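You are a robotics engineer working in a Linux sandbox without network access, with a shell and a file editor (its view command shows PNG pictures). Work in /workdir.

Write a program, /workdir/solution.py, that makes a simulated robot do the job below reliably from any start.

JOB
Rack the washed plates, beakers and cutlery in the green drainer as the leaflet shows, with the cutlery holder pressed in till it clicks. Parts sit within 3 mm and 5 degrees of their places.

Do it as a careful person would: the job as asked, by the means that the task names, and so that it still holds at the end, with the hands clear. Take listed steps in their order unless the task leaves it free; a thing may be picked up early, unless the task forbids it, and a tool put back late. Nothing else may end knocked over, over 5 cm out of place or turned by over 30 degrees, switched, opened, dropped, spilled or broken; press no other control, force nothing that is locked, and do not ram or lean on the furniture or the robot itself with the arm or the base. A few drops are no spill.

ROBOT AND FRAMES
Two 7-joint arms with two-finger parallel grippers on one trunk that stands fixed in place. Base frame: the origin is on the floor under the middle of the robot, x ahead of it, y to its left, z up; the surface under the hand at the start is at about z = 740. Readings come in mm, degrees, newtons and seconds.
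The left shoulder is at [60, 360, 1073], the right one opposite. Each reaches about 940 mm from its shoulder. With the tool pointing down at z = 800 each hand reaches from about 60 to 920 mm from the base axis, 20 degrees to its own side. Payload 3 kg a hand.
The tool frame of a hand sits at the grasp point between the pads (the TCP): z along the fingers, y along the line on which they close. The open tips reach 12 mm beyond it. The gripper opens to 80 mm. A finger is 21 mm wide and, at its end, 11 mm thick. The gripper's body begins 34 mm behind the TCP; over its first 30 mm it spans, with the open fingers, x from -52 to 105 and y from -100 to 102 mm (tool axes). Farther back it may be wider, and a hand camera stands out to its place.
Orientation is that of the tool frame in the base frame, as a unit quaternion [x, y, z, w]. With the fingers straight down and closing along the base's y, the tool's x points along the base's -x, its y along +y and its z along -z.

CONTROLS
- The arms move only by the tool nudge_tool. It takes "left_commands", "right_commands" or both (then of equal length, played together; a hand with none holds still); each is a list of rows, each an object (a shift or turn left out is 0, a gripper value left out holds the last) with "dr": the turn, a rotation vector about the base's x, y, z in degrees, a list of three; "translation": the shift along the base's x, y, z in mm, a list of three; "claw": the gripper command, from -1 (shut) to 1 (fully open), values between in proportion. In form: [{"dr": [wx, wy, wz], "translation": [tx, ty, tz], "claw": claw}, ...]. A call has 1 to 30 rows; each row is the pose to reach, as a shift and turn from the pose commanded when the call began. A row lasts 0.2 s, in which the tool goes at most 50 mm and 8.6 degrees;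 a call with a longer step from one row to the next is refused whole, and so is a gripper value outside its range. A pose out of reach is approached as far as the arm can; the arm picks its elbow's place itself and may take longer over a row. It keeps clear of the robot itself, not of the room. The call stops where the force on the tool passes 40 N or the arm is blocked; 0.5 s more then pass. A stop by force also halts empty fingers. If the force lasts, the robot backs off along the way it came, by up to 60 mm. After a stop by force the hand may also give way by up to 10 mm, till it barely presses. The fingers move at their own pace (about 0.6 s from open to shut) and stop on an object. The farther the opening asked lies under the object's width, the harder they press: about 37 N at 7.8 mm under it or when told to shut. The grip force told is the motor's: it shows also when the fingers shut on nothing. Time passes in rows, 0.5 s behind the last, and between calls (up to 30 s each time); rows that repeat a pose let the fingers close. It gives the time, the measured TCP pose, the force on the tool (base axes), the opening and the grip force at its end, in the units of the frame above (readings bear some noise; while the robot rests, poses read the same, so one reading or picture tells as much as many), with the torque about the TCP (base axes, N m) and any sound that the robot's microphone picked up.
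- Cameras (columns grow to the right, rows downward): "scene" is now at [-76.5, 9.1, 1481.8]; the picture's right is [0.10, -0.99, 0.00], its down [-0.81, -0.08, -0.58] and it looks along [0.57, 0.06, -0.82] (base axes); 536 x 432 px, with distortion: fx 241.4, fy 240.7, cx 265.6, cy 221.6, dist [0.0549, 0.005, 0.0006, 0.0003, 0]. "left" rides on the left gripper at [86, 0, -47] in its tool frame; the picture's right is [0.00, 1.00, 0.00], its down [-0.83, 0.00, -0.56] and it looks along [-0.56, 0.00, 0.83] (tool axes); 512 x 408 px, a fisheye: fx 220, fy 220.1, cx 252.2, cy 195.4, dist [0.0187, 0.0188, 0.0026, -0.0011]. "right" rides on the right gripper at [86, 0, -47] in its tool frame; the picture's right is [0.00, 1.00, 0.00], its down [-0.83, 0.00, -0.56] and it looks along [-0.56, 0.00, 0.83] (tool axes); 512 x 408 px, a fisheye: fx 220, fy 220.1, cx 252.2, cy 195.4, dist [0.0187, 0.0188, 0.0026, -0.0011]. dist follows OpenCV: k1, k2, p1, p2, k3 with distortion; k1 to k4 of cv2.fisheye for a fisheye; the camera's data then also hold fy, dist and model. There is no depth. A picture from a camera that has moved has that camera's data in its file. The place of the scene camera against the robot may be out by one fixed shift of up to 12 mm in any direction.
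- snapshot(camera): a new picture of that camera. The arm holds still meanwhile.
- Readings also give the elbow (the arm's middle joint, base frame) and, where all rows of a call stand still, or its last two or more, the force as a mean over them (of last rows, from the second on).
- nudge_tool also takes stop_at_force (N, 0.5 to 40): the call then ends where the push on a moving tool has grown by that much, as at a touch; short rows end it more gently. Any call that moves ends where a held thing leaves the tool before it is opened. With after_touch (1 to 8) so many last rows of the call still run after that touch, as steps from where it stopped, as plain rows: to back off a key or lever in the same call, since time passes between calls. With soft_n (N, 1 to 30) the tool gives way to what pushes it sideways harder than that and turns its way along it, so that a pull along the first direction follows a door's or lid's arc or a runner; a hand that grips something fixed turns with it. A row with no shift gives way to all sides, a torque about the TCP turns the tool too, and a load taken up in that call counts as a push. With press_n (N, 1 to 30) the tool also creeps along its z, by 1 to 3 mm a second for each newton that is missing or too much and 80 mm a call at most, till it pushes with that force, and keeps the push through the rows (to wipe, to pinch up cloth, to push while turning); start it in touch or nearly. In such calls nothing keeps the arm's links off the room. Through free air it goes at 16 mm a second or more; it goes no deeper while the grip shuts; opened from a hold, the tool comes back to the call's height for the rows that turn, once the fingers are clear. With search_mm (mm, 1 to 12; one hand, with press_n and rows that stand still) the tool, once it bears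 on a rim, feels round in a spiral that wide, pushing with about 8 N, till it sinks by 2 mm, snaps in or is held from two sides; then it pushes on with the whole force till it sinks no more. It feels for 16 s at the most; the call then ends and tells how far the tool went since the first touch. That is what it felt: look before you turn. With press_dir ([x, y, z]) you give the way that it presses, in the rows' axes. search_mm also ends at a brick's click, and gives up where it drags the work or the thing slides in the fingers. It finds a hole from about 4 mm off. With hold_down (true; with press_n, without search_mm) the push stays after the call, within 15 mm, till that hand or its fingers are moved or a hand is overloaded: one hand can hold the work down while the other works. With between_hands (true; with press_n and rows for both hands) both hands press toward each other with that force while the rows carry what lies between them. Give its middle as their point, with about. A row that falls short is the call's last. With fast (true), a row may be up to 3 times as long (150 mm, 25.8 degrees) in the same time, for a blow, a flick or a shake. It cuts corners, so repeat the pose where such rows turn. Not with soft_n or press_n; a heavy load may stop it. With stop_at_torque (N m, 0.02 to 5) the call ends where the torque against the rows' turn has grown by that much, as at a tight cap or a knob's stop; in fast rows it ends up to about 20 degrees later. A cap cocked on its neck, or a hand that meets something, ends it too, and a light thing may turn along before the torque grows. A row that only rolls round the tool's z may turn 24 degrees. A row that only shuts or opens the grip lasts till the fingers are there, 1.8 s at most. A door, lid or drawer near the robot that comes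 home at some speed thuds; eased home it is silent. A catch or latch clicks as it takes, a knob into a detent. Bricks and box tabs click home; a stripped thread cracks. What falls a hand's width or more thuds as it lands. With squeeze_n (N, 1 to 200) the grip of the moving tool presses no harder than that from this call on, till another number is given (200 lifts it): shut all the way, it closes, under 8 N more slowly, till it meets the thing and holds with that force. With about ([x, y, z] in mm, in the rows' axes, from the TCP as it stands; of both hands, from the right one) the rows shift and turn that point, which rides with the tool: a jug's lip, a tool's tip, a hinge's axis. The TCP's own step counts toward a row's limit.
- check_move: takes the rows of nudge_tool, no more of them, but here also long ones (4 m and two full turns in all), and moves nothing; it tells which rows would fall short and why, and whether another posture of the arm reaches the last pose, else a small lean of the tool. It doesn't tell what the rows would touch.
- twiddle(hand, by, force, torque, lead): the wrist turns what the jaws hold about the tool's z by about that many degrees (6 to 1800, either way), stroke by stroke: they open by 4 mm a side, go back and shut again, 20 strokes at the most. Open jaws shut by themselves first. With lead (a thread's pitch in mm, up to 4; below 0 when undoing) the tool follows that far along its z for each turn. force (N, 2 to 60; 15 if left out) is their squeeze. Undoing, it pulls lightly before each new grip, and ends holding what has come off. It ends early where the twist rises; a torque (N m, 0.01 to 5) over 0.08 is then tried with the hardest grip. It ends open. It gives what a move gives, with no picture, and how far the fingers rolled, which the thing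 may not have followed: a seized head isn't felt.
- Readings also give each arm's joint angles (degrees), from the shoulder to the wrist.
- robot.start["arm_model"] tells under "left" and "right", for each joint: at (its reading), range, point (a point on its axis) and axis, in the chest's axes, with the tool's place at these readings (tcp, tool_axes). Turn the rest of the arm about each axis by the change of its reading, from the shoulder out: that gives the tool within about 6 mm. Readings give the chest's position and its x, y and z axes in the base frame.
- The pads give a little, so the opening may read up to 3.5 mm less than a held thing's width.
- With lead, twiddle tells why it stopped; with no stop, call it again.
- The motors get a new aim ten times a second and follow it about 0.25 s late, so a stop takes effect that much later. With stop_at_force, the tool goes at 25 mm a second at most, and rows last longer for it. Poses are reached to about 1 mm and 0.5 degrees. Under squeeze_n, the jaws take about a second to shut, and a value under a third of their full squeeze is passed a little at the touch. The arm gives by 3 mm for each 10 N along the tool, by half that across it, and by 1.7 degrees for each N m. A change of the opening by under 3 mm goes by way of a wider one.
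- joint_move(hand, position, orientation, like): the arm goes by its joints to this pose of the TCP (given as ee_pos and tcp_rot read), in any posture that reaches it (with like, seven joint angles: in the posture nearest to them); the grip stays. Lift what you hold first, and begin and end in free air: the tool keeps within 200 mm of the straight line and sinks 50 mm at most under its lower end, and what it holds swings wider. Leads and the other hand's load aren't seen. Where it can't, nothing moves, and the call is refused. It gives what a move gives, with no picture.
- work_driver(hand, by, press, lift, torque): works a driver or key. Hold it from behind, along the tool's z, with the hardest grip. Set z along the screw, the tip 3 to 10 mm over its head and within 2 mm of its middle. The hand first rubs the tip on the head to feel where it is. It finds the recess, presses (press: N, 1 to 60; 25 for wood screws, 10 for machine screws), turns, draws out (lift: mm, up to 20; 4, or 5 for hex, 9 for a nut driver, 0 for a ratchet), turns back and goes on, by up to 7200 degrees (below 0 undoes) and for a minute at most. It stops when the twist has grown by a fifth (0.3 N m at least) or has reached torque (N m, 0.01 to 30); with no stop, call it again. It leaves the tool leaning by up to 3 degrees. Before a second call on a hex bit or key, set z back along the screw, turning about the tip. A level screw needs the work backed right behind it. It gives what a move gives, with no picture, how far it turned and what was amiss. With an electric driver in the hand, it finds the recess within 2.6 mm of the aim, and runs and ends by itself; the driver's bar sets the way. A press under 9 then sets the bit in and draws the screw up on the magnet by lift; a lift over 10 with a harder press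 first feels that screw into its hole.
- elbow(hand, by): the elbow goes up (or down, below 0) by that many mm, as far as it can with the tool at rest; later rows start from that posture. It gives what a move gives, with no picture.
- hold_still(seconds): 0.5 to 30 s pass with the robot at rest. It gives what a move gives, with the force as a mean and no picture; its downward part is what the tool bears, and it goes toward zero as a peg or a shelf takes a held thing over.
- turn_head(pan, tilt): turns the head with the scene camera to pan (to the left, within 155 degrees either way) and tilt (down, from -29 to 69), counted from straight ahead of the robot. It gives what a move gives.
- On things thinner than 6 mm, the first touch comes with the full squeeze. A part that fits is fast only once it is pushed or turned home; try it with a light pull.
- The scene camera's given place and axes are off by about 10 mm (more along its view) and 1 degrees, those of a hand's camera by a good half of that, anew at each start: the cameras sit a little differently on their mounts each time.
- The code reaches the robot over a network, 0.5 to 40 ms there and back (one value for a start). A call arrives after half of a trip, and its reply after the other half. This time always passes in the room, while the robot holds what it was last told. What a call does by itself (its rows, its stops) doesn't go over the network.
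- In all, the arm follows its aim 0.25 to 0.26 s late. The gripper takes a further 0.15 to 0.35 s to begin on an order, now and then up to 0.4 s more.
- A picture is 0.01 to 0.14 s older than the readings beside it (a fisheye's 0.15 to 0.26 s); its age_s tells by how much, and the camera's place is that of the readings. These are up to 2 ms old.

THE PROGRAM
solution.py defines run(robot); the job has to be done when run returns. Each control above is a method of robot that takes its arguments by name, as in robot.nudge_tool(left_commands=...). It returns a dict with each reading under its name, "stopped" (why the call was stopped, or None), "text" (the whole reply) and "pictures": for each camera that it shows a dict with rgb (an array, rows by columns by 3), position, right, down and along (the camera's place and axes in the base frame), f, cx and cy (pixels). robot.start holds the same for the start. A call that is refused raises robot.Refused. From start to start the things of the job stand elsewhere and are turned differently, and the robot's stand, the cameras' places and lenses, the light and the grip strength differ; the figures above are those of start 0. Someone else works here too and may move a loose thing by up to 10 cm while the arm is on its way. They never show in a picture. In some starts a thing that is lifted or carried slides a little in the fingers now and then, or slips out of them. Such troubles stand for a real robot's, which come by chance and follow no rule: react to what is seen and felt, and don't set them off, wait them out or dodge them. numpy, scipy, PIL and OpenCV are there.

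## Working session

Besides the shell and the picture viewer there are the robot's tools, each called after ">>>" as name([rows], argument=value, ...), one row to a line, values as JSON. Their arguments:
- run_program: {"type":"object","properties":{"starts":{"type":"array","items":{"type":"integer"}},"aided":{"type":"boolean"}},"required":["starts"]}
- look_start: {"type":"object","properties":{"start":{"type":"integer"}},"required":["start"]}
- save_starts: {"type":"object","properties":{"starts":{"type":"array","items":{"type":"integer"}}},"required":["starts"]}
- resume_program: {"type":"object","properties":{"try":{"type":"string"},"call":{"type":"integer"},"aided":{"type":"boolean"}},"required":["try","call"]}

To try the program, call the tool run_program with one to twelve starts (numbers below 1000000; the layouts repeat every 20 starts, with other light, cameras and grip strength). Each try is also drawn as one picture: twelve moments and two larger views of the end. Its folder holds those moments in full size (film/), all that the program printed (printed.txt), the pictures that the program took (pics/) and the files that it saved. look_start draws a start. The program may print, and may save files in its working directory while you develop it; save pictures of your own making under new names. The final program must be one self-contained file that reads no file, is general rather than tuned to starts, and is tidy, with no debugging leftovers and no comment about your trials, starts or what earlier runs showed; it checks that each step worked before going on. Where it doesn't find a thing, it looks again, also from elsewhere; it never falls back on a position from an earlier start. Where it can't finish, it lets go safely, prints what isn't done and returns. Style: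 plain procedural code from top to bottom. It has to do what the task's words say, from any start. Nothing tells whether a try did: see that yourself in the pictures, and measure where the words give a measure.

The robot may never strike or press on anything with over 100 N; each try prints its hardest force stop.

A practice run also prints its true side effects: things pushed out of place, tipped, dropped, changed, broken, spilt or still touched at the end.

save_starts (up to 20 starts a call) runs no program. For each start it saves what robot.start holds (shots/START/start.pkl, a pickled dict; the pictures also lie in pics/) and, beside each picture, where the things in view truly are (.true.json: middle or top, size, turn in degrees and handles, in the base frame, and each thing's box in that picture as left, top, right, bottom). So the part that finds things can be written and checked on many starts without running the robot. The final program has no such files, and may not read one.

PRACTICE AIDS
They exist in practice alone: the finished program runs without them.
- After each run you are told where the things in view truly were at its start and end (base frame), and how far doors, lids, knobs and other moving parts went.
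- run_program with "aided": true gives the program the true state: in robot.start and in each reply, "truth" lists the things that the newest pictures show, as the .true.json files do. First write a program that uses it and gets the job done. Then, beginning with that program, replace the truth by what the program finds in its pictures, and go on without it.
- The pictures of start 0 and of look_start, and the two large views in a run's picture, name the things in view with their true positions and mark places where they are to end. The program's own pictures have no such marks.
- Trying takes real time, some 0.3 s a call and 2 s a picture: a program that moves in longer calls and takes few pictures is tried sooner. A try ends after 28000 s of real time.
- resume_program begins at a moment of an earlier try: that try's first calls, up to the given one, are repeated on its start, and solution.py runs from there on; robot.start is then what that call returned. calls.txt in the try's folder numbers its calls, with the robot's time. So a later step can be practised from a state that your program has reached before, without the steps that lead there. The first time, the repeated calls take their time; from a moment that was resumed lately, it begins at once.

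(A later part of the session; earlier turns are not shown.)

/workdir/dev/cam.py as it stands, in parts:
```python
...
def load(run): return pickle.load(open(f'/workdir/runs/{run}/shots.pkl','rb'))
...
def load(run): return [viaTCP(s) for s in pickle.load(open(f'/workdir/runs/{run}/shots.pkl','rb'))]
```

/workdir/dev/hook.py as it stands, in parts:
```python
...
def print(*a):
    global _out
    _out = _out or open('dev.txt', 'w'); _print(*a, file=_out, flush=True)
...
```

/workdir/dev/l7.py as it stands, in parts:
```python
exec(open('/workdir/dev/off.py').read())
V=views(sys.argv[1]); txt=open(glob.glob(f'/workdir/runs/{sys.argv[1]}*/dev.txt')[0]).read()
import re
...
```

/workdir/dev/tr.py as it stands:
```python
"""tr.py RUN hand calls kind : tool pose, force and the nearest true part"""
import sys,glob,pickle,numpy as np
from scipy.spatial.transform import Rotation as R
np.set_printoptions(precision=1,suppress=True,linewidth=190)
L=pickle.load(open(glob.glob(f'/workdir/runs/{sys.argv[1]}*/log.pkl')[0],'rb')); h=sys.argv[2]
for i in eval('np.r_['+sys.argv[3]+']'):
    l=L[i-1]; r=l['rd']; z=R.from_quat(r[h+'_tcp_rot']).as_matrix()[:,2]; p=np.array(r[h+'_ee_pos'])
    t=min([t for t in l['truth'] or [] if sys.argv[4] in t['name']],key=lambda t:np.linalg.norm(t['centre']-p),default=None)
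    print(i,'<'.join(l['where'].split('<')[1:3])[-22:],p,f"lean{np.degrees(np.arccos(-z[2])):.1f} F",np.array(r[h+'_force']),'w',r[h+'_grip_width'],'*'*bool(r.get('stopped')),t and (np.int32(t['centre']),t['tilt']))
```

```bash
cd /workdir; for f in runs/0{2,3}*/dev.txt; do awk -v F=$f '/^==/{h=$0} /grasp (left|right)/{g=$0} /left the tool/{print F " | " h " | " g " | " $0}' $f; done | sed 's/runs\///; s/\/dev.txt//; s/  */ /g' | cut -c1-230
```

```text
022_start100 | == blue plate call 38 t 87 | grasp left at [560.6 501.6 761.5] tilt 1/-135 tool [ 0.7 -0.7 -1. ] cost 0 comfort 60 0.5s | >> 49 nudge_tool row 9 (left hand): the held thing left the tool
022_start102 | == pink plate call 91 t 179 | grasp left at [353.9 583.8 761.6] tilt 1/109 tool [ -1.4 -0.5 107.8] cost 0 comfort 44 0.5s | >> 101 nudge_tool row 1 (left hand): the held thing left the tool
022_start102 | == near spoon call 274 t 517 | grasp right at [ 438.5 -204.4 759. ] tilt 90/-92 tool [28. -1. 88.] cost 0 comfort 79 0.1s | >> 283 nudge_tool row 8 (right hand): the held thing left the tool
022_start118 | == blue plate call 40 t 87 | grasp left at [544.6 524.8 762.4] tilt 1/80 tool [-0.6 0.1 15. ] cost 0 comfort 59 0.8s | >> 53 nudge_tool row 5 (left hand): the held thing left the tool
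022_start119 | == first lime plate call 18 t 39 | grasp left at [522.4 304.7 761.7] tilt 1/-79 tool [ 0.7 0.1 -62.5] cost 0 comfort 57 0.3s | >> 31 nudge_tool row 1 (left hand): the held thing left the tool
022_start119 | == first lime plate call 18 t 39 | grasp left at [670.2 342.2 751.3] tilt 1/-60 tool [ 0.8 0.5 -5.1] cost 0 comfort 89 0.5s | >> 45 nudge_tool row 5 (left hand): the held thing left the tool
022_start119 | == first lime plate call 18 t 39 | grasp left at [670.8 337. 752. ] tilt 1/79 tool [ -0.5 0.1 -13.9] cost 0 comfort 91 0.3s | >> 61 nudge_tool row 1 (left hand): the held thing left the tool
022_start119 | == first lime plate call 18 t 39 | grasp left at [753.2 529.7 752. ] tilt 0/39 tool [-0.3 0.4 10. ] cost 0 comfort 69 0.6s | >> 77 nudge_tool row 1 (left hand): the held thing left the tool
023_start119 | | | >> 45 nudge_tool row 3 (left hand): the held thing left the tool
023_start119 | | | >> 48 nudge_tool row 3 (left hand): the held thing left the tool
023_start119 | | | >> 106 nudge_tool row 3 (left hand): the held thing left the tool
023_start119 | | | >> 260 nudge_tool row 3 (left hand): the held thing left the tool
023_start119 | | | >> 261 nudge_tool row 3 (left hand): the held thing left the tool
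023_start119 | | | >> 305 nudge_tool row 3 (left hand): the held thing left the tool
023_start119 | | | >> 362 nudge_tool row 3 (left hand): the held thing left the tool
023_start119 | | | >> 363 nudge_tool row 3 (left hand): the held thing left the tool
023_start119 | | | >> 364 nudge_tool row 3 (left hand): the held thing left the tool
023_start119 | | | >> 404 nudge_tool row 3 (left hand): the held thing left the tool
023_start119 | | | >> 465 nudge_tool row 3 (left hand): the held thing left the tool
023_start119 | | | >> 467 nudge_tool row 3 (left hand): the held thing left the tool
023_start23 | | | >> 48 nudge_tool row 3 (left hand): the held thing left the tool
023_start23 | | | >> 49 nudge_tool row 3 (left hand): the held thing left the tool
023_start23 | | | >> 50 nudge_tool row 3 (left hand): the held thing left the tool
024_start105 | == pink plate call 95 t 179 | grasp left at [326.3 408.7 761.5] tilt 1/-61 tool [-8.7 -2.3 16.5] cost 0 comfort 58 0.2s | >> 108 nudge_tool row 7 (left hand): the held thing left the tool
024_start113 | == first lime plate call 21 t 52 | grasp left at [594.7 344.3 763.4] tilt 0/-12 tool [-9.7 -1.3 9.9] cost 0 comfort 239 0.2s | >> 34 nudge_tool row 14 (left hand): the held thing left the tool
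025_start111 | == yellow beaker call 142 t 243 | grasp right at [ 515.2 -415.3 786.6] tilt 15/-89 tool [ 15.1 0.3 -64.2] cost 0 comfort 179 1.3s | >> 157 nudge_tool row 18 (right hand): the held thing left the tool
025_start119 | == purple beaker call 332 t 319 | grasp right at [ 640.9 -342.7 764.5] tilt 92/13 tool [-7.4 31.4 13.3] cost 47 comfort 67 11.4s | >> 344 nudge_tool row 9 (right hand): the held thing left the tool
030_start146 | == blue plate call 72 t 106 | grasp left at [598.9 572.7 763.6] tilt 1/40 q [-30. 41. 2. 106. 10. 41. -45.] cost 0 comfort 145 0.3s | >> 92 joint_move stopped (left hand): the held thing left the tool
030_start146 | == blue plate call 93 t 135 | grasp left at [606.4 504.9 762.5] tilt 2/85 q [-18. 44. 3. 99. -0. 48. -90.] cost 0 comfort 128 0.2s | >> 112 joint_move stopped (left hand): the held thing left the tool
030_start148 | == cutlery holder call 417 t 558 | grasp right at [ 586.8 -344.4 778. ] tilt 0/-3 q [ -0. 24. 2. 131. -2. 25. 6.] cost 0 comfort 148 0.1s | >> 439 nudge_tool row 7 (right hand): the held thing left the tool
034_start166 | == purple beaker call 189 t 286 | grasp right at [ 443.2 -398.9 767. ] tilt 93/-89 q [-31. 27. 7. 138. 52. 53. 18.] cost 48 comfort 141 6.2s | >> 209 joint_move stopped (right hand): the held thing left the tool
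034_start166 | == orange beaker call 271 t 413 | grasp right at [ 685.4 -333.2 768. ] tilt 94/-18 q [ -1. 52. 2. 83. 5. 63. -165.] cost 52 comfort 78 6.4s | >> 288 joint_move stopped (right hand): the held thing left the tool
034_start173 | == cutlery holder call 269 t 378 | grasp right at [ 453.8 -417.7 757.3] tilt 91/-111 q [-21. 24. -5. 144. 73. 46. 18.] cost 50 comfort 144 0.4s | >> 289 joint_move stopped (right hand): the held thing left the tool
035_start180 | == orange beaker call 250 t 358 | grasp right at [ 358.1 -415.5 789.2] tilt 15/-90 q [-48. -2. 36. 167. 44. 23. 36.] cost 0 comfort 37 1.1s | >> 265 nudge_tool row 7 (right hand): the held thing left the tool
035_start180 | == orange beaker call 268 t 382 | grasp right at [ 352. -427.6 787.8] tilt 11/-91 q [-27. -2. 15. 169. 37. 18. 105.] cost 0 comfort 24 0.7s | >> 283 nudge_tool row 7 (right hand): the held thing left the tool
035_start180 | == near spoon call 443 t 724 | grasp right at [ 389.7 -255. 762. ] tilt 90/-90 q [ -5. 16. 17. 156. 81. 23. -159.] cost 0 comfort 70 0.1s | >> 462 nudge_tool row 7 (right hand): the held thing left the tool
035_start180 | == yellow beaker call 672 t 1074 | grasp right at [475.7 -20.7 815.5] tilt 5/-87 q [ 40. 19. -1. 132. 10. 26. -105.] cost 0 comfort 149 1.9s | >> 694 joint_move stopped (right hand): the held thing left the tool
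035_start181 | == cutlery holder call 432 t 624 | grasp right at [ 600.8 -227.4 789.2] tilt 0/-7 q [ 11. 26. 2. 125. -2. 29. 15.] cost 0 comfort 147 0.1s | >> 483 nudge_tool row 15 (right hand): the held thing left the tool
035_start181 | == cutlery holder call 536 t 772 | grasp right at [ 600.7 -226.9 789.7] tilt 1/20 q [ 16. 26. -2. 125. 1. 30. 24.] cost 0 comfort 148 0.1s | >> 588 nudge_tool row 8 (right hand): the held thing left the tool
035_start181 | == cutlery holder call 850 t 1211 | grasp right at [ 599.2 -227.5 789.6] tilt 1/31 q [ 12. 26. 2. 125. -2. 30. -156.] cost 0 comfort 141 0.1s | >> 897 nudge_tool row 2 (right hand): the held thing left the tool
035_start185 | == pink plate call 144 t 201 | grasp left at [326.6 408.4 763.2] tilt 1/-53 q [-22. 12. 5. 163. 22. 13. -69.] cost 0 comfort 58 0.3s | >> 163 joint_move stopped (left hand): the held thing left the tool
035_start185 | == pink plate call 164 t 230 | grasp left at [373.5 469.4 763.1] tilt 0/147 q [-24. 19. 3. 149. 2. 22. -84.] cost 0 comfort 134 0.3s | >> 185 joint_move stopped (left hand): the held thing left the tool
035_start185 | == ladle call 536 t 806 | grasp right at [ 320.3 -371.9 772.2] tilt 90/-90 q [ -32. 10. 16. 165. 63. 27. -168.] cost 0 comfort 47 0.1s | >> 568 joint_move stopped (right hand): the held thing left the tool
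035_start187 | == first lime plate call 38 t 52 | grasp left at [594.1 194.8 762.1] tilt 1/-66 q [ 7. 30. 5. 131. 22. 16. 6.] cost 0 comfort 132 0.5s | >> 64 nudge_tool row 1 (left hand): the held thing left the tool
035_start187 | == far spoon call 365 t 510 | grasp right at [ 432.4 -354. 760.2] tilt 90/-89 q [ -10. 19. 3. 149. 62. 31. -156.] cost 0 comfort 134 0.3s | >> 382 nudge_tool row 7 (right hand): the held thing left the tool
035_start188 | == cutlery holder call 346 t 491 | grasp right at [404.8 13.8 813.9] tilt 22/85 q [ 44. 15. 6. 138. 44. 17. -81.] cost 41 comfort 135 2.0s | >> 396 joint_move stopped (right hand): the held thing left the tool
035_start197 | == far spoon call 420 t 641 | grasp right at [ 432.8 -254.1 761.1] tilt 90/-91 q [ -1. 19. 11. 150. 76. 25. -153.] cost 0 comfort 85 0.1s | >> 438 joint_move stopped (right hand): the held thing left the tool
035_start199 | == ladle call 464 t 713 | grasp right at [ 269.3 -272. 771.3] tilt 90/-89 q [ 41. 9. -11. 169. -55. 31. -6.] cost 54 comfort 27 1.0s | >> 481 nudge_tool row 8 (right hand): the held thing left the tool
037_start232 | == far spoon call 347 t 498 | grasp right at [ 432.7 -221.1 760.4] tilt 90/-90 q [ -4. 21. 22. 148. 78. 20. -150.] cost 0 comfort 64 0.1s | >> 363 nudge_tool row 7 (right hand): the held thing left the tool
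037_start235 | == purple beaker call 190 t 268 | grasp right at [ 453.5 -422.7 786.5] tilt 12/-89 q [ -8. 9. -2. 152. 32. 24. -129.] cost 0 comfort 119 0.7s | >> 204 nudge_tool row 7 (right hand): the held thing left the tool
```

```bash
cd /workdir; for f in runs/03[3-7]*/dev.txt; do awk -v F=$f '/^==/{h=$0} /grasp (left|right)/{if (h ~ /beaker/) print F " | " h " | " $0}' $f; done | sed 's/runs\///; s/\/dev.txt//; s/  */ /g' | grep -E "tilt ([5-9]|[1-8][0-9])/" | cut -c1-200
```

```text
034_start160 | == orange beaker call 243 t 361 | grasp right at [ 357.9 -415.1 787.7] tilt 15/-91 q [ 8. -1. -20. 167. 42. 22. 36.] cost 0 comfort 34 0.6s
034_start170 | == purple beaker call 196 t 292 | grasp right at [ 560.2 -369.5 787. ] tilt 13/-91 q [ -4. 20. 1. 135. 27. 29. -111.] cost 0 comfort 149 0.6s
034_start170 | == orange beaker call 258 t 378 | grasp right at [ 398.2 -373.7 786.7] tilt 12/-90 q [ -17. 3. 15. 163. 39. 18. -126.] cost 0 comfort 57 0.6s
034_start171 | == purple beaker call 203 t 287 | grasp right at [ 596.7 -417.6 786.8] tilt 14/-91 q [-12. 25. 3. 126. 23. 33. -90.] cost 0 comfort 146 0.8s
034_start171 | == yellow beaker call 231 t 328 | grasp right at [ 514.9 -415.5 787.3] tilt 15/-90 q [-14. 16. 4. 141. 29. 29. 48.] cost 0 comfort 146 0.6s
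034_start177 | == orange beaker call 311 t 449 | grasp right at [704.8 -36.2 787.4] tilt 16/-0 q [25. 62. -1. 56. 8. 77. 24.] cost 0 comfort 15 0.7s
034_start178 | == yellow beaker call 206 t 313 | grasp right at [676.3 57.6 787.8] tilt 56/1 q [ 38. 51. -6. 89. -52. 17. -99.] cost 57 comfort 96 12.9s
035_start180 | == orange beaker call 250 t 358 | grasp right at [ 358.1 -415.5 789.2] tilt 15/-90 q [-48. -2. 36. 167. 44. 23. 36.] cost 0 comfort 37 1.1s
035_start180 | == orange beaker call 268 t 382 | grasp right at [ 352. -427.6 787.8] tilt 11/-91 q [-27. -2. 15. 169. 37. 18. 105.] cost 0 comfort 24 0.7s
035_start180 | == yellow beaker call 672 t 1074 | grasp right at [475.7 -20.7 815.5] tilt 5/-87 q [ 40. 19. -1. 132. 10. 26. -105.] cost 0 comfort 149 1.9s
035_start181 | == yellow beaker call 213 t 307 | grasp right at [707.5 7.6 788.3] tilt 14/1 q [ 33. 48. -6. 95. -41. 11. -117.] cost 48 comfort 115 17.3s
035_start182 | == yellow beaker call 204 t 292 | grasp right at [ 658.3 -106.4 787.2] tilt 14/0 q [22. 44. -0. 89. 6. 60. 18.] cost 0 comfort 94 1.1s
035_start185 | == orange beaker call 307 t 428 | grasp right at [674.7 -87.4 776.5] tilt 81/9 q [ 23. 45. 1. 101. -7. 25. 21.] cost 53 comfort 136 20.3s
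035_start190 | == purple beaker call 185 t 272 | grasp right at [ 559.6 -369. 788.5] tilt 13/-91 q [ -4. 19. 1. 135. 27. 29. -117.] cost 0 comfort 149 1.0s
035_start190 | == orange beaker call 251 t 365 | grasp right at [ 398.4 -373.3 788.3] tilt 12/-89 q [ -10. 2. 8. 163. 39. 19. -129.] cost 0 comfort 57 0.7s
035_start197 | == orange beaker call 276 t 418 | grasp right at [704.7 -36.1 788.3] tilt 16/-1 q [ 28. 45. -4. 99. -46. 13. -111.] cost 48 comfort 122 15.9s
037_start220 | == orange beaker call 251 t 370 | grasp right at [ 357.6 -415.2 787.9] tilt 15/-91 q [ -6. -1. -5. 167. 42. 22. 39.] cost 0 comfort 35 0.9s
037_start221 | == yellow beaker call 214 t 314 | grasp right at [707.5 7.1 788.1] tilt 14/0 q [ 34. 49. -5. 91. -46. 22. -102.] cost 48 comfort 103 13.7s
037_start222 | == yellow beaker call 227 t 332 | grasp right at [ 657.9 -107.5 788.3] tilt 14/1 q [20. 44. 2. 89. 4. 60. 15.] cost 0 comfort 95 1.0s
037_start230 | == purple beaker call 205 t 307 | grasp right at [ 560. -368.7 786.7] tilt 13/-91 q [ -8. 20. 5. 135. 25. 28. -111.] cost 0 comfort 145 0.6s
037_start230 | == orange beaker call 266 t 398 | grasp right at [ 398.3 -372.9 786.5] tilt 12/-91 q [ -11. 3. 9. 163. 40. 18. -129.] cost 0 comfort 57 0.9s
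037_start232 | == yellow beaker call 208 t 303 | grasp right at [704.9 -84.6 787.5] tilt 15/1 q [19. 56. 4. 67. 3. 71. 24.] cost 0 comfort 37 0.8s
037_start232 | == orange beaker call 257 t 369 | grasp right at [ 709.7 -314. 786.8] tilt 13/-0 q [ 6. 45. -2. 88. 3. 60. 3.] cost 0 comfort 92 0.7s
037_start235 | == purple beaker call 190 t 268 | grasp right at [ 453.5 -422.7 786.5] tilt 12/-89 q [ -8. 9. -2. 152. 32. 24. -129.] cost 0 comfort 119 0.7s
```

```bash
cd /workdir; python dev/tr.py 037_start230 right 448:464 ladle; echo; python dev/tr.py 037_start239 right 464:480 ladle; grep -n ">>" runs/037_start230/dev.txt runs/037_start239/dev.txt | cut -c1-200
```

```text
448 follow<reach_in [ 269.4 -228.7  770.9] lean31.0 F [-0.8 -0.5  0.1] w 19.8  (array([ 270, -223,  761], dtype=int32), 90)
449 set_opening<take [ 269.6 -228.7  771. ] lean31.1 F [ 0.4 -0.1 -0.3] w 6.5  (array([ 270, -222,  761], dtype=int32), 90)
450 follow<take [ 269.7 -228.7  839.6] lean31.0 F [-0.2 -0.1 -0.6] w 6.5  (array([ 270, -222,  830], dtype=int32), 90)
451 change_posture<travel [ 270.3 -228.7  885.5] lean30.8 F [-0.3  0.  -0.2] w 6.5  (array([ 271, -222,  876], dtype=int32), 90)
452 change_posture<travel [ 405.6 -247.1  913.9] lean37.9 F [-1.3  0.   0. ] w 6.5  (array([ 402, -243,  903], dtype=int32), 83)
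453 follow<change_posture [ 405.7 -247.1  808.3] lean37.5 F [-0.4 -0.2 -0.7] w 6.5  (array([ 402, -244,  798], dtype=int32), 84)
454 bring_over<put [ 405.7 -247.1  808.3] lean37.5 F [-0.4 -0.2 -0.7] w 6.5  (array([ 402, -244,  798], dtype=int32), 84)
455 follow<put [ 405.3 -248.   783.5] lean37.9 F [-0.3 -0.5 -0.4] w 6.5  (array([ 402, -244,  773], dtype=int32), 83)
456 follow<settle [ 405.8 -247.   782.5] lean37.9 F [ 0.6 -0.1 -0.4] w 6.5  (array([ 402, -243,  772], dtype=int32), 83)
457 follow<put [ 406.2 -246.6  772.2] lean37.4 F [0.2 0.1 0.1] w 6.5  (array([ 403, -243,  762], dtype=int32), 84)
458 follow<put [ 405.6 -247.3  765.8] lean37.4 F [-0.9  1.2 -0.7] w 6.5 * (array([ 402, -244,  755], dtype=int32), 84)
459 set_opening<let_go [ 405.6 -247.3  765.9] lean37.4 F [ 0.6  0.7 -0.2] w 17.5  (array([ 402, -244,  753], dtype=int32), 83)
460 follow<draw_back [ 392.  -234.5  824.4] lean37.4 F [-0.1 -0.7 -0.1] w 17.5  (array([ 402, -244,  753], dtype=int32), 83)
461 change_posture<travel [ 392.  -234.9  945.9] lean37.5 F [-0.3  0.4 -0.1] w 17.5  (array([ 402, -244,  753], dtype=int32), 83)
462 change_posture<travel [ 443.6 -232.8  904.9] lean29.2 F [0.9 0.  0.7] w 17.5  (array([ 402, -244,  753], dtype=int32), 83)
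463 follow<change_posture [ 444.  -230.9  892.4] lean29.0 F [-0.8  0.3  0.1] w 17.5  (array([ 402, -244,  753], dtype=int32), 83)

464 set_opening<take [ 270.2 -264.5  770.8] lean31.3 F [-0.3  0.8  0.2] w 7.3  (array([ 270, -273,  761], dtype=int32), 90)
465 follow<take [ 285.  -249.5  840.5] lean30.8 F [ 0.  -0.4 -0.7] w 7.3  (array([ 285, -258,  830], dtype=int32), 91)
466 change_posture<travel [ 289.1 -245.4  906.2] lean30.8 F [ 0.2 -0.6  0.6] w 7.3  (array([ 289, -253,  896], dtype=int32), 91)
467 change_posture<travel [ 289.6 -245.2  934.9] lean30.8 F [-1.1 -0.1 -0.5] w 7.3  (array([ 290, -253,  925], dtype=int32), 90)
468 change_posture<travel [ 426.8 -286.4  945.9] lean37.6 F [ 0.3 -0.3  0. ] w 7.3  (array([ 433, -293,  936], dtype=int32), 84)
469 follow<change_posture [ 425.5 -287.4  808.1] lean38.3 F [-0.7 -0.9 -0.1] w 7.3  (array([ 432, -294,  799], dtype=int32), 83)
470 bring_over<put [ 425.5 -287.4  808.1] lean38.3 F [-0.7 -0.9 -0.1] w 7.3  (array([ 432, -294,  799], dtype=int32), 83)
471 follow<put [ 427.1 -286.7  782.8] lean37.5 F [-0.5  0.  -0.1] w 7.3  (array([ 434, -293,  774], dtype=int32), 84)
472 follow<settle [ 427.4 -286.2  783.3] lean38.0 F [-0.4  0.3 -0.3] w 7.3  (array([ 434, -293,  774], dtype=int32), 83)
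473 follow<put [ 427.  -286.4  774.9] lean37.6 F [ 0.3 -0.2 -0.9] w 7.3  (array([ 434, -293,  766], dtype=int32), 84)
474 follow<put [ 426.9 -285.7  766. ] lean37.6 F [-0.5  0.1 -0.4] w 7.3 * (array([ 433, -292,  757], dtype=int32), 84)
475 set_opening<let_go [ 426.9 -285.7  766. ] lean37.6 F [ 0.  -0.5  0.5] w 18.6  (array([ 433, -292,  753], dtype=int32), 83)
476 follow<draw_back [ 414.5 -273.   825.1] lean37.6 F [-0.3 -0.4 -0.1] w 18.6  (array([ 433, -292,  753], dtype=int32), 83)
477 change_posture<travel [ 414.2 -272.9  945.5] lean37.6 F [ 0.3 -0.2 -0.7] w 18.6  (array([ 433, -292,  753], dtype=int32), 83)
478 change_posture<travel [ 470.6 -281.4  908.6] lean29.2 F [-1.3 -0.1 -0.1] w 18.6  (array([ 433, -292,  753], dtype=int32), 83)
479 follow<change_posture [ 470.6 -281.4  908.8] lean29.2 F [ 0.1  1.  -0.7] w 18.6  (array([ 433, -292,  753], dtype=int32), 83)
runs/037_start230/dev.txt:10:   >> 112 nudge_tool row 6 (left hand): the force on the tool passed its limit at 40 N 
runs/037_start230/dev.txt:34:   >> 344 nudge_tool heard: snap
runs/037_start230/dev.txt:49:   >> 458 nudge_tool row 7 (right hand): the force on the tool passed its limit at 40 N 
runs/037_start239/dev.txt:43:   >> 362 nudge_tool heard: snap
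runs/037_start239/dev.txt:57:   >> 474 nudge_tool row 7 (right hand): the force on the tool passed its limit at 40 N 
```

```bash
cd /workdir; sed -n 1,14p runs/037_start230/dev.txt | cut -c1-200; python dev/tr.py 037_start230 left 104:122 plate; python - <<'E'
import pickle,numpy as np
L=pickle.load(open('/workdir/runs/037_start230/log.pkl','rb'))
for i in range(105,116):
    r=L[i-1]['rd']; print(i,r['left_joint angles'],r['left_elbow'],r['left_wrist_torque']); 
print(L[111]['rd']['text'][:900])
E
```

```text
drainer [404.7  74.8 750.4] -0.09 [array([-6. ,  1.4,  8.1]), array([ 2.3,  4.8, -2.3])] leaflet [608.5 128.1]
== first lime plate call 37 t 50
   grasp left at [494.4 344.6 763.1] tilt 0/44 q [ -4.  25.   0. 140.   1.  15. -45.] cost 25 comfort 129 0.8s
   hand: shift [-1.6 -0.6  2.5] turn 1.6 w 4.0 err [ 0.9  0.1 -2.7] tilt 89.8/89
== blue plate call 70 t 102
   grasp left at [566.2 540.5 762.3] tilt 1/104 q [-28.  37.   3. 113.  10.  38. -57.] cost 0 comfort 145 0.4s
   hand: shift [ -2.6 -17.3 -11.7] turn 14.2 w 7.7 err [ 2.  -0.6 -9.2] tilt 75.1/75
== second lime plate call 99 t 149
   grasp left at [270.7 347.3 762.7] tilt 1/67 q [ -1.  14. -13. 169. -62.  -5. -42.] cost 25 comfort 26 0.3s
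   >> 112 nudge_tool row 6 (left hand): the force on the tool passed its limit at 40 N 
   hand: shift [ 0.9 -0.5  2.6] turn 1.0 w 4.2 err [ 0.7  0.6 -3.1] tilt 89.8/89
== pink plate call 136 t 208
   grasp left at [338.8 543.7 763.1] tilt 2/28 q [-44.  17.   3. 153.  19.  19. -60.] cost 0 comfort 114 0.4s
pink plate: the fingers closed to 0 mm
104 change_posture<travel [313.9 341.1 937.4] lean34.4 F [-0.1  0.8 -0.2] w 43.6  (array([272, 347, 763], dtype=int32), 0)
105 change_posture<travel [375.9 347.3 877.8] lean1.6 F [ 0.3  0.3 -0.4] w 43.6  (array([405, 211, 846], dtype=int32), 86)
106 follow<change_posture [373.  346.6 825.7] lean1.6 F [0.  0.1 0.5] w 43.6  (array([272, 347, 763], dtype=int32), 0)
107 approach<take [373.  346.6 825.7] lean1.6 F [0.  0.1 0.5] w 43.6  (array([272, 347, 763], dtype=int32), 0)
108 snap<approach [373.  346.6 825.7] lean1.6 F [0.  0.1 0.5] w 43.6  (array([272, 347, 763], dtype=int32), 0)
109 follow<reach_in [329.5 347.2 794.8] lean0.6 F [ 0.4 -0.1  0.4] w 43.6  (array([272, 347, 763], dtype=int32), 0)
110 follow<settle [329.4 347.2 795.8] lean0.2 F [-0.8  0.6 -1. ] w 43.6  (array([272, 347, 763], dtype=int32), 0)
111 follow<reach_in [330.3 347.5 769.5] lean0.2 F [0.1 0.5 1. ] w 43.6  (array([272, 347, 763], dtype=int32), 0)
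112 follow<reach_in [330.2 347.3 765.8] lean0.3 F [ 0.  -0.6  0.3] w 43.7 * (array([272, 347, 763], dtype=int32), 0)
113 follow<reach_in [330.4 347.3 765.9] lean0.2 F [-0.8 -0.3 -0.3] w 43.6  (array([272, 347, 763], dtype=int32), 0)
114 set_opening<take [330.2 347.3 766.3] lean1.1 F [ 1.1 -0.2  3.2] w 30.5  (array([272, 347, 763], dtype=int32), 0)
115 follow<swing_up [366.6 345.6 799.8] lean0.6 F [-2.1  1.1  7.4] w 21.7  (array([312, 346, 776], dtype=int32), 21)
116 follow<swing_up [373.2 340.  916.4] lean1.0 F [ 0.7 -0.6 -1.1] w 4.2  (array([358, 342, 856], dtype=int32), 69)
117 change_posture<travel [373.1 339.8 992.5] lean0.9 F [ 0.1  0.2 -1. ] w 4.2  (array([359, 342, 932], dtype=int32), 70)
118 change_posture<travel [ 377.2  285.7 1091.4] lean1.8 F [-0.9  0.3 -0.8] w 4.2  (array([ 360,  283, 1031], dtype=int32), 67)
119 change_posture<travel [ 382.6  213.9 1114.2] lean7.6 F [-0.4 -0.6 -1. ] w 4.2  (array([ 366,  210, 1054], dtype=int32), 70)
120 change_posture<travel [ 404.2  134.5 1087.1] lean20.0 F [ 0.1  1.  -0.7] w 4.2  (array([ 402,  141, 1025], dtype=int32), 89)
121 follow<change_posture [ 405.4  134.6 1072.5] lean20.0 F [0.2 0.1 0.1] w 4.2  (array([ 404,  141, 1010], dtype=int32), 89)
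105 [15.4, -16.2, -16.3, 170.8, -6.9, 25.5, -84.1] [53.9, 388.3, 1399.6] [-0.02, -0.01, -0.01]
106 [21.0, -2.8, -18.8, 170.8, 3.0, 12.3, -90.9] [126.1, 364.0, 1391.6] [-0.03, 0.0, 0.0]
107 [21.0, -2.8, -18.8, 170.8, 3.0, 12.3, -90.9] [126.1, 364.0, 1391.6] [-0.03, 0.0, 0.0]
108 [21.0, -2.8, -18.8, 170.8, 3.0, 12.3, -90.9] [126.1, 364.0, 1391.6] [-0.03, 0.0, 0.0]
109 [-96.3, -12.4, 119.5, 170.0, 73.7, 11.5, -139.5] [140.5, 259.6, 1371.9] [0.0, 0.05, 0.01]
110 [-94.3, -12.3, 117.2, 170.4, 69.9, 11.8, -136.1] [140.5, 262.6, 1372.7] [-0.05, 0.0, -0.02]
111 [-104.1, -22.9, 130.2, 164.9, 90.0, 17.4, -151.6] [164.2, 209.2, 1342.3] [-0.02, 0.0, -0.02]
112 [-104.5, -24.2, 130.9, 164.4, 91.5, 18.2, -153.1] [162.6, 202.6, 1337.3] [0.0, 0.04, -0.01]
113 [-104.5, -24.2, 130.9, 164.3, 91.7, 18.1, -153.3] [162.6, 202.6, 1337.3] [0.01, 0.01, 0.0]
114 [-104.4, -23.9, 130.4, 164.5, 89.0, 18.6, -151.0] [166.3, 204.4, 1341.7] [-0.04, 0.25, 0.02]
115 [-95.2, -17.5, 115.2, 165.1, 64.1, 17.7, -132.6] [146.3, 238.5, 1363.5] [0.08, 0.73, -0.03]
clock: 171.8
left_ee_pos: [330.2, 347.3, 765.8]
left_tcp_rot: [0.71, 0.704, -0.002, -0.002]
left_force: [0.0, -0.6, 0.3]
left_wrist_torque: [0.0, 0.04, -0.01]
left_grip_width: 43.7
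left_grip_force: 0.1
left_joint angles: [-104.5, -24.2, 130.9, 164.4, 91.5, 18.2, -153.1]
left_elbow: [162.6, 202.6, 1337.3]
right_ee_pos: [367.4, -618.3, 1078.5]
right_tcp_rot: [0.002, 1.0, -0.002, -0.002]
right_force: [0.5, 0.1, 0.1]
right_wrist_torque: [-0.05, 0.0, 0.01]
right_grip_width: 80.1
right_grip_force: 0.1
right_joint angles: [-39.2, -26.0, -0.7, 144.0, -0.6, 62.0, -39.3]
right_elbow: [7.8, -319.9, 1392.8]
left joints allow a turn about the tool's z of: [50.0, -270.0]
chest position: [0.1, -0.1, 1073.1]
chest axes: [[1.0, 0.0, 0.0], [0.0, 1.0, 0.0], [0.0, 0.0, 1.0]]
head pan, tilt: [10.2, 58.0]
stops so far: 1, the hardest at 40 N
stopped in row 6 (left hand): the force on the tool passed its limit
```

```bash
cd /workdir; cat src/d_camera.py src/e_drainer.py
```

```text
# ---------------------------------------------------------------- cameras

# Hue (lowest, highest) and least saturation, with the board taken as grey.
COLOURS = {"orange": (5, 36, 0.4), "yellow": (38, 62, 0.4), "lime": (54, 95, 0.3),
           "green": (125, 163, 0.4), "teal": (165, 187, 0.33), "blue": (190, 222, 0.42),
           "purple": (252, 300, 0.3), "pink": (315, 368, 0.1)}


def snap(camera):
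    """A new picture, with the tool's pose and the opening for a hand's camera."""
    view = dict(call("snapshot", camera=camera)["pictures"][camera], camera=camera)
    if camera in SIDE:
        view.update(tool=tool_pose(camera), opening=float(reading(camera, "grip_width")))
    return view


def camera_pose(view):
    if view["camera"] in SIDE:
        return view["tool"] @ STATE["mounts"][view["camera"]]
    return frame(view["position"], np.array(view["along"]), view["right"])


def lens(view, slope):
    """How much the lens stretches at that angle (fisheye) or tangent off its axis."""
    k, s = view["dist"], slope ** 2
    if view["model"] == "fisheye":
        return 1 + s * (k[0] + s * (k[1] + s * (k[2] + s * k[3])))
    return 1 + s * (k[0] + s * k[1])


def project(view, points, camera=None):
    q = apply(inv(camera_pose(view) if camera is None else camera), points)
    off = np.hypot(q[..., 0], q[..., 1]) + 1e-9
    slope = np.arctan2(off, q[..., 2])
    if view["model"] != "fisheye":
        slope = np.tan(np.minimum(slope, 1.5))
    scale = slope * lens(view, slope) / off
    return q[..., :2] * scale[..., None] * [view["f"], view["fy"]] + [view["cx"], view["cy"]]


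def rays(view, pixels):
    q = (np.asarray(pixels, float) - [view["cx"], view["cy"]]) / [view["f"], view["fy"]]
    slope = off = np.linalg.norm(q, axis=-1, keepdims=True) + 1e-9
    for _ in range(8):
        slope = off / lens(view, slope)
    if view["model"] != "fisheye":
        slope = np.arctan(slope)
    local = np.concatenate([q / off * np.sin(slope), np.cos(slope)], axis=-1)
    return local @ camera_pose(view)[:3, :3].T


def on_level(view, pixels, height):
    """Where the rays through the pixels meet a level plane."""
    eye, d = camera_pose(view)[:3, 3], rays(view, pixels)
    return eye + d * (height - eye[2]) / np.minimum(d[..., 2:], -1e-3)


def sample(image, pixels):
    if image.ndim == 3:
        return np.stack([sample(image[..., i], pixels) for i in range(3)], axis=-1)
    return map_coordinates(image, [pixels[..., 1], pixels[..., 0]], order=1, output=float)


def cover(view, shapes):
    """The pixels that the convex shapes cover."""
    mask = np.zeros(view["rgb"].shape[:2], np.uint8)
    for points in shapes:
        pixels = np.clip(project(view, points), -2000, 2000).astype(np.int32)
        cv2.fillConvexPoly(mask, cv2.convexHull(pixels), 1)
    return cv2.dilate(mask, np.ones((5, 5), np.uint8)) > 0


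def in_sight(view, pixels):
    """Which pixels show the scene, and not the lens's rim or the camera's own hand."""
    free = np.all((pixels > 3) & (pixels < np.array(view["rgb"].shape[1::-1]) - 4), axis=-1)
    if view["camera"] in SIDE:
        free &= np.linalg.norm(pixels - [view["cx"], view["cy"]], axis=-1) < 240
        eye, d = camera_pose(view)[:3, 3], rays(view, pixels)
        for box, half in hand_boxes(view["opening"])[:7]:
            into = inv(view["tool"] @ box)
            walls = np.array([-1, 1])[:, None, None] * np.add(half, 2.5) - apply(into, eye)
            hits = walls / (d @ into[:3, :3].T + 1e-12)
            free &= hits.min(0).max(-1) > hits.max(0).min(-1)
    return free


def hsv(view):
    if "hsv" not in view:
        balanced = view["rgb"] * STATE["gains"].get(view["camera"], np.ones(3)) / 255
        smooth = cv2.GaussianBlur(balanced.astype(np.float32), (0, 0), 0.7)
        view["hsv"] = cv2.cvtColor(smooth, cv2.COLOR_RGB2HSV)
    return view["hsv"]


def colour_mask(view, colour):
    hue, saturation, value = hsv(view).transpose(2, 0, 1)
    low, high, least = COLOURS[colour]
    mask = ((hue - low) % 360 < high - low) & (saturation > least) & (value > 0.035)
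    return cv2.morphologyEx(mask.astype(np.uint8), cv2.MORPH_OPEN, np.ones((3, 3), np.uint8)) > 0


def balance_white(view):
    """Sets the camera's colour gains so that the board round the drainer is grey."""
    board = sheet([-165, -400, 0], [165, -400, 0], [-165, 500, 0])
    board = board[np.any(np.abs(board[:, :2]) > [145, 200], axis=1)]
    pixels = project(view, apply(STATE["drainer"], board))
    pixels = pixels[in_sight(view, pixels)].astype(int)
    colours = view["rgb"][pixels[:, 1], pixels[:, 0]].astype(float)
    colours = colours[(colours.max(1) < 245) & (colours.min(1) > 0.7 * colours.max(1))]
    if len(colours) > 20:
        grey = np.median(colours / colours.mean(1, keepdims=True), axis=0)
        STATE["gains"][view["camera"]] = grey.mean() / grey
        view.pop("hsv", None)


def top_view(view, image, middle, size, scale):
    """The image laid out on the level plane through middle; rows run along x, columns along y."""
    steps = (np.arange(int(size / scale)) + 0.5) * scale - size / 2
    points = middle + steps[:, None, None] * X + steps[None, :, None] * Y
    return sample(image, project(view, points)), points


def viewpoint(hand, target, heading, dip, distance):
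    """The tool pose whose camera looks at the target, toward a heading and dip below level."""
    T = turn(Z, heading) @ turn(Y, dip - 55.8) @ DOWN
    return shift(target - apply(T @ STATE["mounts"][hand], distance * Z)) @ T


def look(hand, target, heading, dip=65, distance=230):
    """A picture of the target from the nearest viewpoint that is free and in reach."""
    points = obstacles()
    changes = sorted(((a, b, c) for a in range(-180, 180, 20) for b in (0, -15, 15, -30)
                      for c in (0, 50, 100)), key=lambda v: abs(v[0]) + 2 * abs(v[1]) + v[2])
    for a, b, c in changes:
        T = viewpoint(hand, target, heading + a, dip + b, distance + c)
        if comfort(hand, T) > 25 and is_free(hand, T, 80, points, 25):
            travel(hand, [T])
            if reading(hand, "grip_width") < 68 and not STATE["held"][hand]:
                set_opening(hand, 80)
            return snap(hand)
    raise RuntimeError(f"the {hand} camera cannot be brought to the place")


def find_edges(view, image, pixels, across, reach, strength):
    """Searches from each pixel along its normal for the strongest edge within reach.

    strength turns the image's profiles into scores. Gives the pixels found and their scores,
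    which are zero where there is no edge in sight.
    """
    offsets = np.arange(-reach - 3, reach + 3.1, 0.25)
    probes = pixels[:, None] + across[:, None] * offsets[:, None]
    along = across[:, None, ::-1] * [1, -1]
    scores = strength(sum(sample(image, probes + k * along) for k in (-1, 0, 1)) / 3)[:, 12:-12]
    best = np.clip(scores.argmax(1), 1, scores.shape[1] - 2)
    a, b, c = (scores[np.arange(len(pixels)), best + k] for k in (-1, 0, 1))
    peak = offsets[best + 12] + np.clip((a - c) / (a - 2 * b + c - 1e-9), -1, 1) / 8
    found = pixels + across * peak[:, None]
    return found, b * (b >= np.maximum(a, c)) * in_sight(view, found)


def project_edges(view, points, tangents):
    """The pixels of points on model edges, and the edges' normals in the picture."""
    pixels = project(view, points)
    return pixels, unit(project(view, points + tangents) - pixels)[..., ::-1] * [-1, 1]


def step_down(profiles):
    return -4 * gaussian_filter1d(profiles, 3, axis=1, order=1)


def ridge(profiles):
    return -16 * gaussian_filter1d(profiles, 6, axis=1, order=2)


def colour_step(profiles):
    """The change from the colour at each profile's start toward that at its end."""
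    way = unit(profiles[:, -12:-4].mean(1) - profiles[:, 4:12].mean(1))
    return -step_down((profiles * way[:, None]).sum(2))


def match_maps(image, grid, points, weights, yaws, doubled=False):
    """For each yaw, how well a pattern of weighted points fits at each place of a top view.

    With doubled, image and weights are complex and stand for edges, by twice their angle.
    """
    scale, spectrum, maps = grid[1, 0, 0] - grid[0, 0, 0], fft2(image), []
    for yaw in yaws:
        pattern = np.zeros(image.shape, complex)
        cells = np.round(apply(turn(Z, yaw), points)[:, :2] / scale).astype(int)
        np.add.at(pattern, tuple(cells.T), weights * np.exp(2j * np.radians(yaw) * doubled))
        maps.append(ifft2(spectrum * fft2(pattern).conj()).real)
    return np.array(maps)

# ---------------------------------------------------------------- drainer and leaflet

def spot_drainer(view, middle):
    """The drainer's rough pose from the green patch of its size, or None."""
    height = STATE["drainer"][2, 3]
    green, points = top_view(view, colour_mask(view, "green"), np.r_[middle, height + 36], 1000, 4)
    green = cv2.morphologyEx(np.uint8(green > 0.5), cv2.MORPH_CLOSE, np.ones((4, 4), np.uint8))
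    green = cv2.morphologyEx(green, cv2.MORPH_OPEN, np.ones((9, 9), np.uint8))
    for contour in cv2.findContours(green, cv2.RETR_EXTERNAL, cv2.CHAIN_APPROX_NONE)[0]:
        outline = points[contour[:, 0, 1], contour[:, 0, 0], :2].astype(np.float32)
        centre, sides, yaw = cv2.minAreaRect(outline)
        if abs(min(sides) - 245) < 45 and abs(max(sides) - 335) < 45:
            yaw = (yaw + 90 * (sides[0] > sides[1]) + 90) % 180 - 90
            return shift(centre, height) @ turn(Z, yaw)
    return None


def drainer_edges(view, reach):
    """Pairs points on the drainer's rim and ridges with the pixels that show them.

    Gives points in the drainer's frame, pixels, normals in the picture and which are on the rim.
    With a wide reach only the outline of the filled green patch is used.
    """
    D, rgb = STATE["drainer"], view["rgb"].astype(float)
    eye = apply(inv(D), camera_pose(view)[:3, 3])
    corners = np.array([(1, -1, 1), (1, 1, 1), (-1, 1, 1), (-1, -1, 1)]) * [118.3, 163.3, 36.3]
    sides = list(zip(corners, np.roll(corners, -1, axis=0)))
    rim = np.vstack([np.linspace(a, b, 26)[1:-1] for a, b in sides])
    along = np.repeat([unit(b - a) for a, b in sides], 24, axis=0)
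    facing = (unit(rim - eye) * np.cross(along, Z)).sum(1) > 0.15
    rim, along = rim[facing], along[facing]
    rim = rim + 0.9 * unit(np.cross(rim - eye, along))
    if reach > 5:
        green = cv2.morphologyEx(np.uint8(colour_mask(view, "green")), cv2.MORPH_CLOSE,
                                 np.ones((7, 7), np.uint8))
        patches = cv2.findContours(green, cv2.RETR_EXTERNAL, cv2.CHAIN_APPROX_NONE)[0]
        filled = cv2.drawContours(0 * green, sorted(patches, key=cv2.contourArea)[-1:], -1, 100, -1)
        searches = [(rim, along, filled, step_down, 5)]
    else:
        ridges = [(y, 87.3) for y in DIVIDERS] + [(SOCKET_ROW + y, 29) for y in (-19.6, 18.8)]
        tops = np.vstack([line([-50, y, z], [50, y, z], 10) for y, z in ridges])
        tops = tops[np.abs(unit(tops - eye)[:, 1]) < 0.6]
        searches = [(rim, along, rgb[..., 1] - rgb[..., 0], step_down, 5),
                    (tops, X + 0 * tops, rgb[..., 1], ridge, 2)]
    found = []
    for points, tangents, image, strength, least in searches:
        pixels, normals = project_edges(view, apply(D, points), tangents @ D[:3, :3].T)
        pixels, scores = find_edges(view, image, pixels, normals, reach, strength)
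        keep = scores > least
        found.append((points[keep], pixels[keep], normals[keep],
                      np.full(keep.sum(), strength is step_down)))
    return [np.concatenate(column) for column in zip(*found)]


def calibrate(views):
    """Fits the drainer's pose and the hand cameras' mounts to the drainer's edges.

    Tells whether most of the edges in every view then lie where they should.
    """
    start, x = STATE["drainer"], np.zeros(18)
    spread = np.r_[30, 30, 0.5, 10, np.tile([10, 10, 10, 1, 1, 1, 0.3], 2)]

    def adopt(x):
        own = dict(zip(SIDE, x[4:].reshape(2, 7)))
        STATE["mounts"] = {hand: moved(CAMERA_MOUNT, v[:6]) for hand, v in own.items()}
        STATE["drainer"] = moved(start, np.r_[x[:3], 0, 0, x[3]])
        return [((project(view, apply(STATE["drainer"], points)) - pixels) * normals).sum(1)
                + on_rim * own[view["camera"]][6]
                for view, (points, pixels, normals, on_rim) in zip(views, pairs)]

    for reach, scale in ((40, 4), (20, 2), (8, 1), (3, 0.5), (3, 0.4), (3, 0.4)):
        pairs = [drainer_edges(view, reach) for view in views]
        x = least_squares(lambda x: np.concatenate(adopt(x) + [scale * x / spread]), x,
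                          loss="cauchy", f_scale=scale, x_scale=spread, max_nfev=15).x
        errors = adopt(x)
    return all((np.abs(e) < 0.7).sum() > max(30, 0.6 * len(e)) for e in errors)


def spot_leaflet(views):
    """The leaflet's pose, from where its white foot meets the bluish table, and a score to 1."""
    D, table = STATE["drainer"], 0
    for view in views:
        red, _, blue = (view["rgb"] * STATE["gains"].get(view["camera"], 1)).transpose(2, 0, 1)
        tint = np.clip((blue - red) / (blue + red + 20) / 0.07, 0, 1)
        seen, grid = top_view(view, tint, apply(D, [250, 50, -BOARD_THICKNESS]), 900, 2.5)
        table = np.maximum(table, seen)
    table *= np.abs(apply(inv(D), grid)[..., 0] - 270) < 110
    strips = [(-2, -208, 208, 1), (9, -208, 208, -1), (9, -240, -214, 0.3), (9, 214, 240, 0.3)]
    points = [line([x, a, 0], [x, b, 0], 2.5) for x, a, b, _ in strips]
    weights = np.concatenate([np.full(len(p), s[3] / len(p)) for p, s in zip(points, strips)])
    scores = match_maps(table, grid, np.vstack(points), weights, range(-15, 16))
    yaw, row, column = np.unravel_index(scores.argmax(), scores.shape)
    return shift(grid[row, column]) @ turn(Z, yaw - 15), scores.max() / 1.6


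def find_drainer():
    """Finds the drainer, and calibrates both hand cameras on it."""
    for hand in SIDE:
        park(hand)
    scene = snap("scene")
    rough = spot_drainer(scene, [500, 0])
    places = [[480, y, 780] for y in (0, -200, 200)]
    if rough is not None:
        places.insert(0, rough[:3, 3] + 30 * Z)
    for place in places:
        first = look("right", np.array(place), 0, 85, 290)
        D = spot_drainer(first, place[:2])
        if D is None:
            continue
        STATE["drainer"], views = D, [first]
        STATE["things"]["drainer"] = ("drainer", D)
        for hand in ("right", "left"):
            for heading, dip in ((60, 80), (0, 62), (-100, 62)):
                views.append(look(hand, D[:3, 3] + 25 * Z, heading * SIDE[hand], dip, 270))
        if calibrate(views):
            STATE["things"]["drainer"] = ("drainer", STATE["drainer"])
            for view in (scene, views[0], views[4]):
                balance_white(view)
            return scene, views
        STATE["mounts"] = {hand: CAMERA_MOUNT for hand in SIDE}
    raise RuntimeError("the drainer was not found")


def find_leaflet(views):
    """Notes the leaflet as a thing to keep clear of."""
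    T, score = spot_leaflet(views)
    for y in (0, 200):
        if score < 0.5:
            views = views + [look("left", apply(STATE["drainer"], [230, y, 0]), 0, 55, 380)]
            T, score = spot_leaflet(views)
    STATE["things"]["leaflet"] = ("leaflet", T)
```

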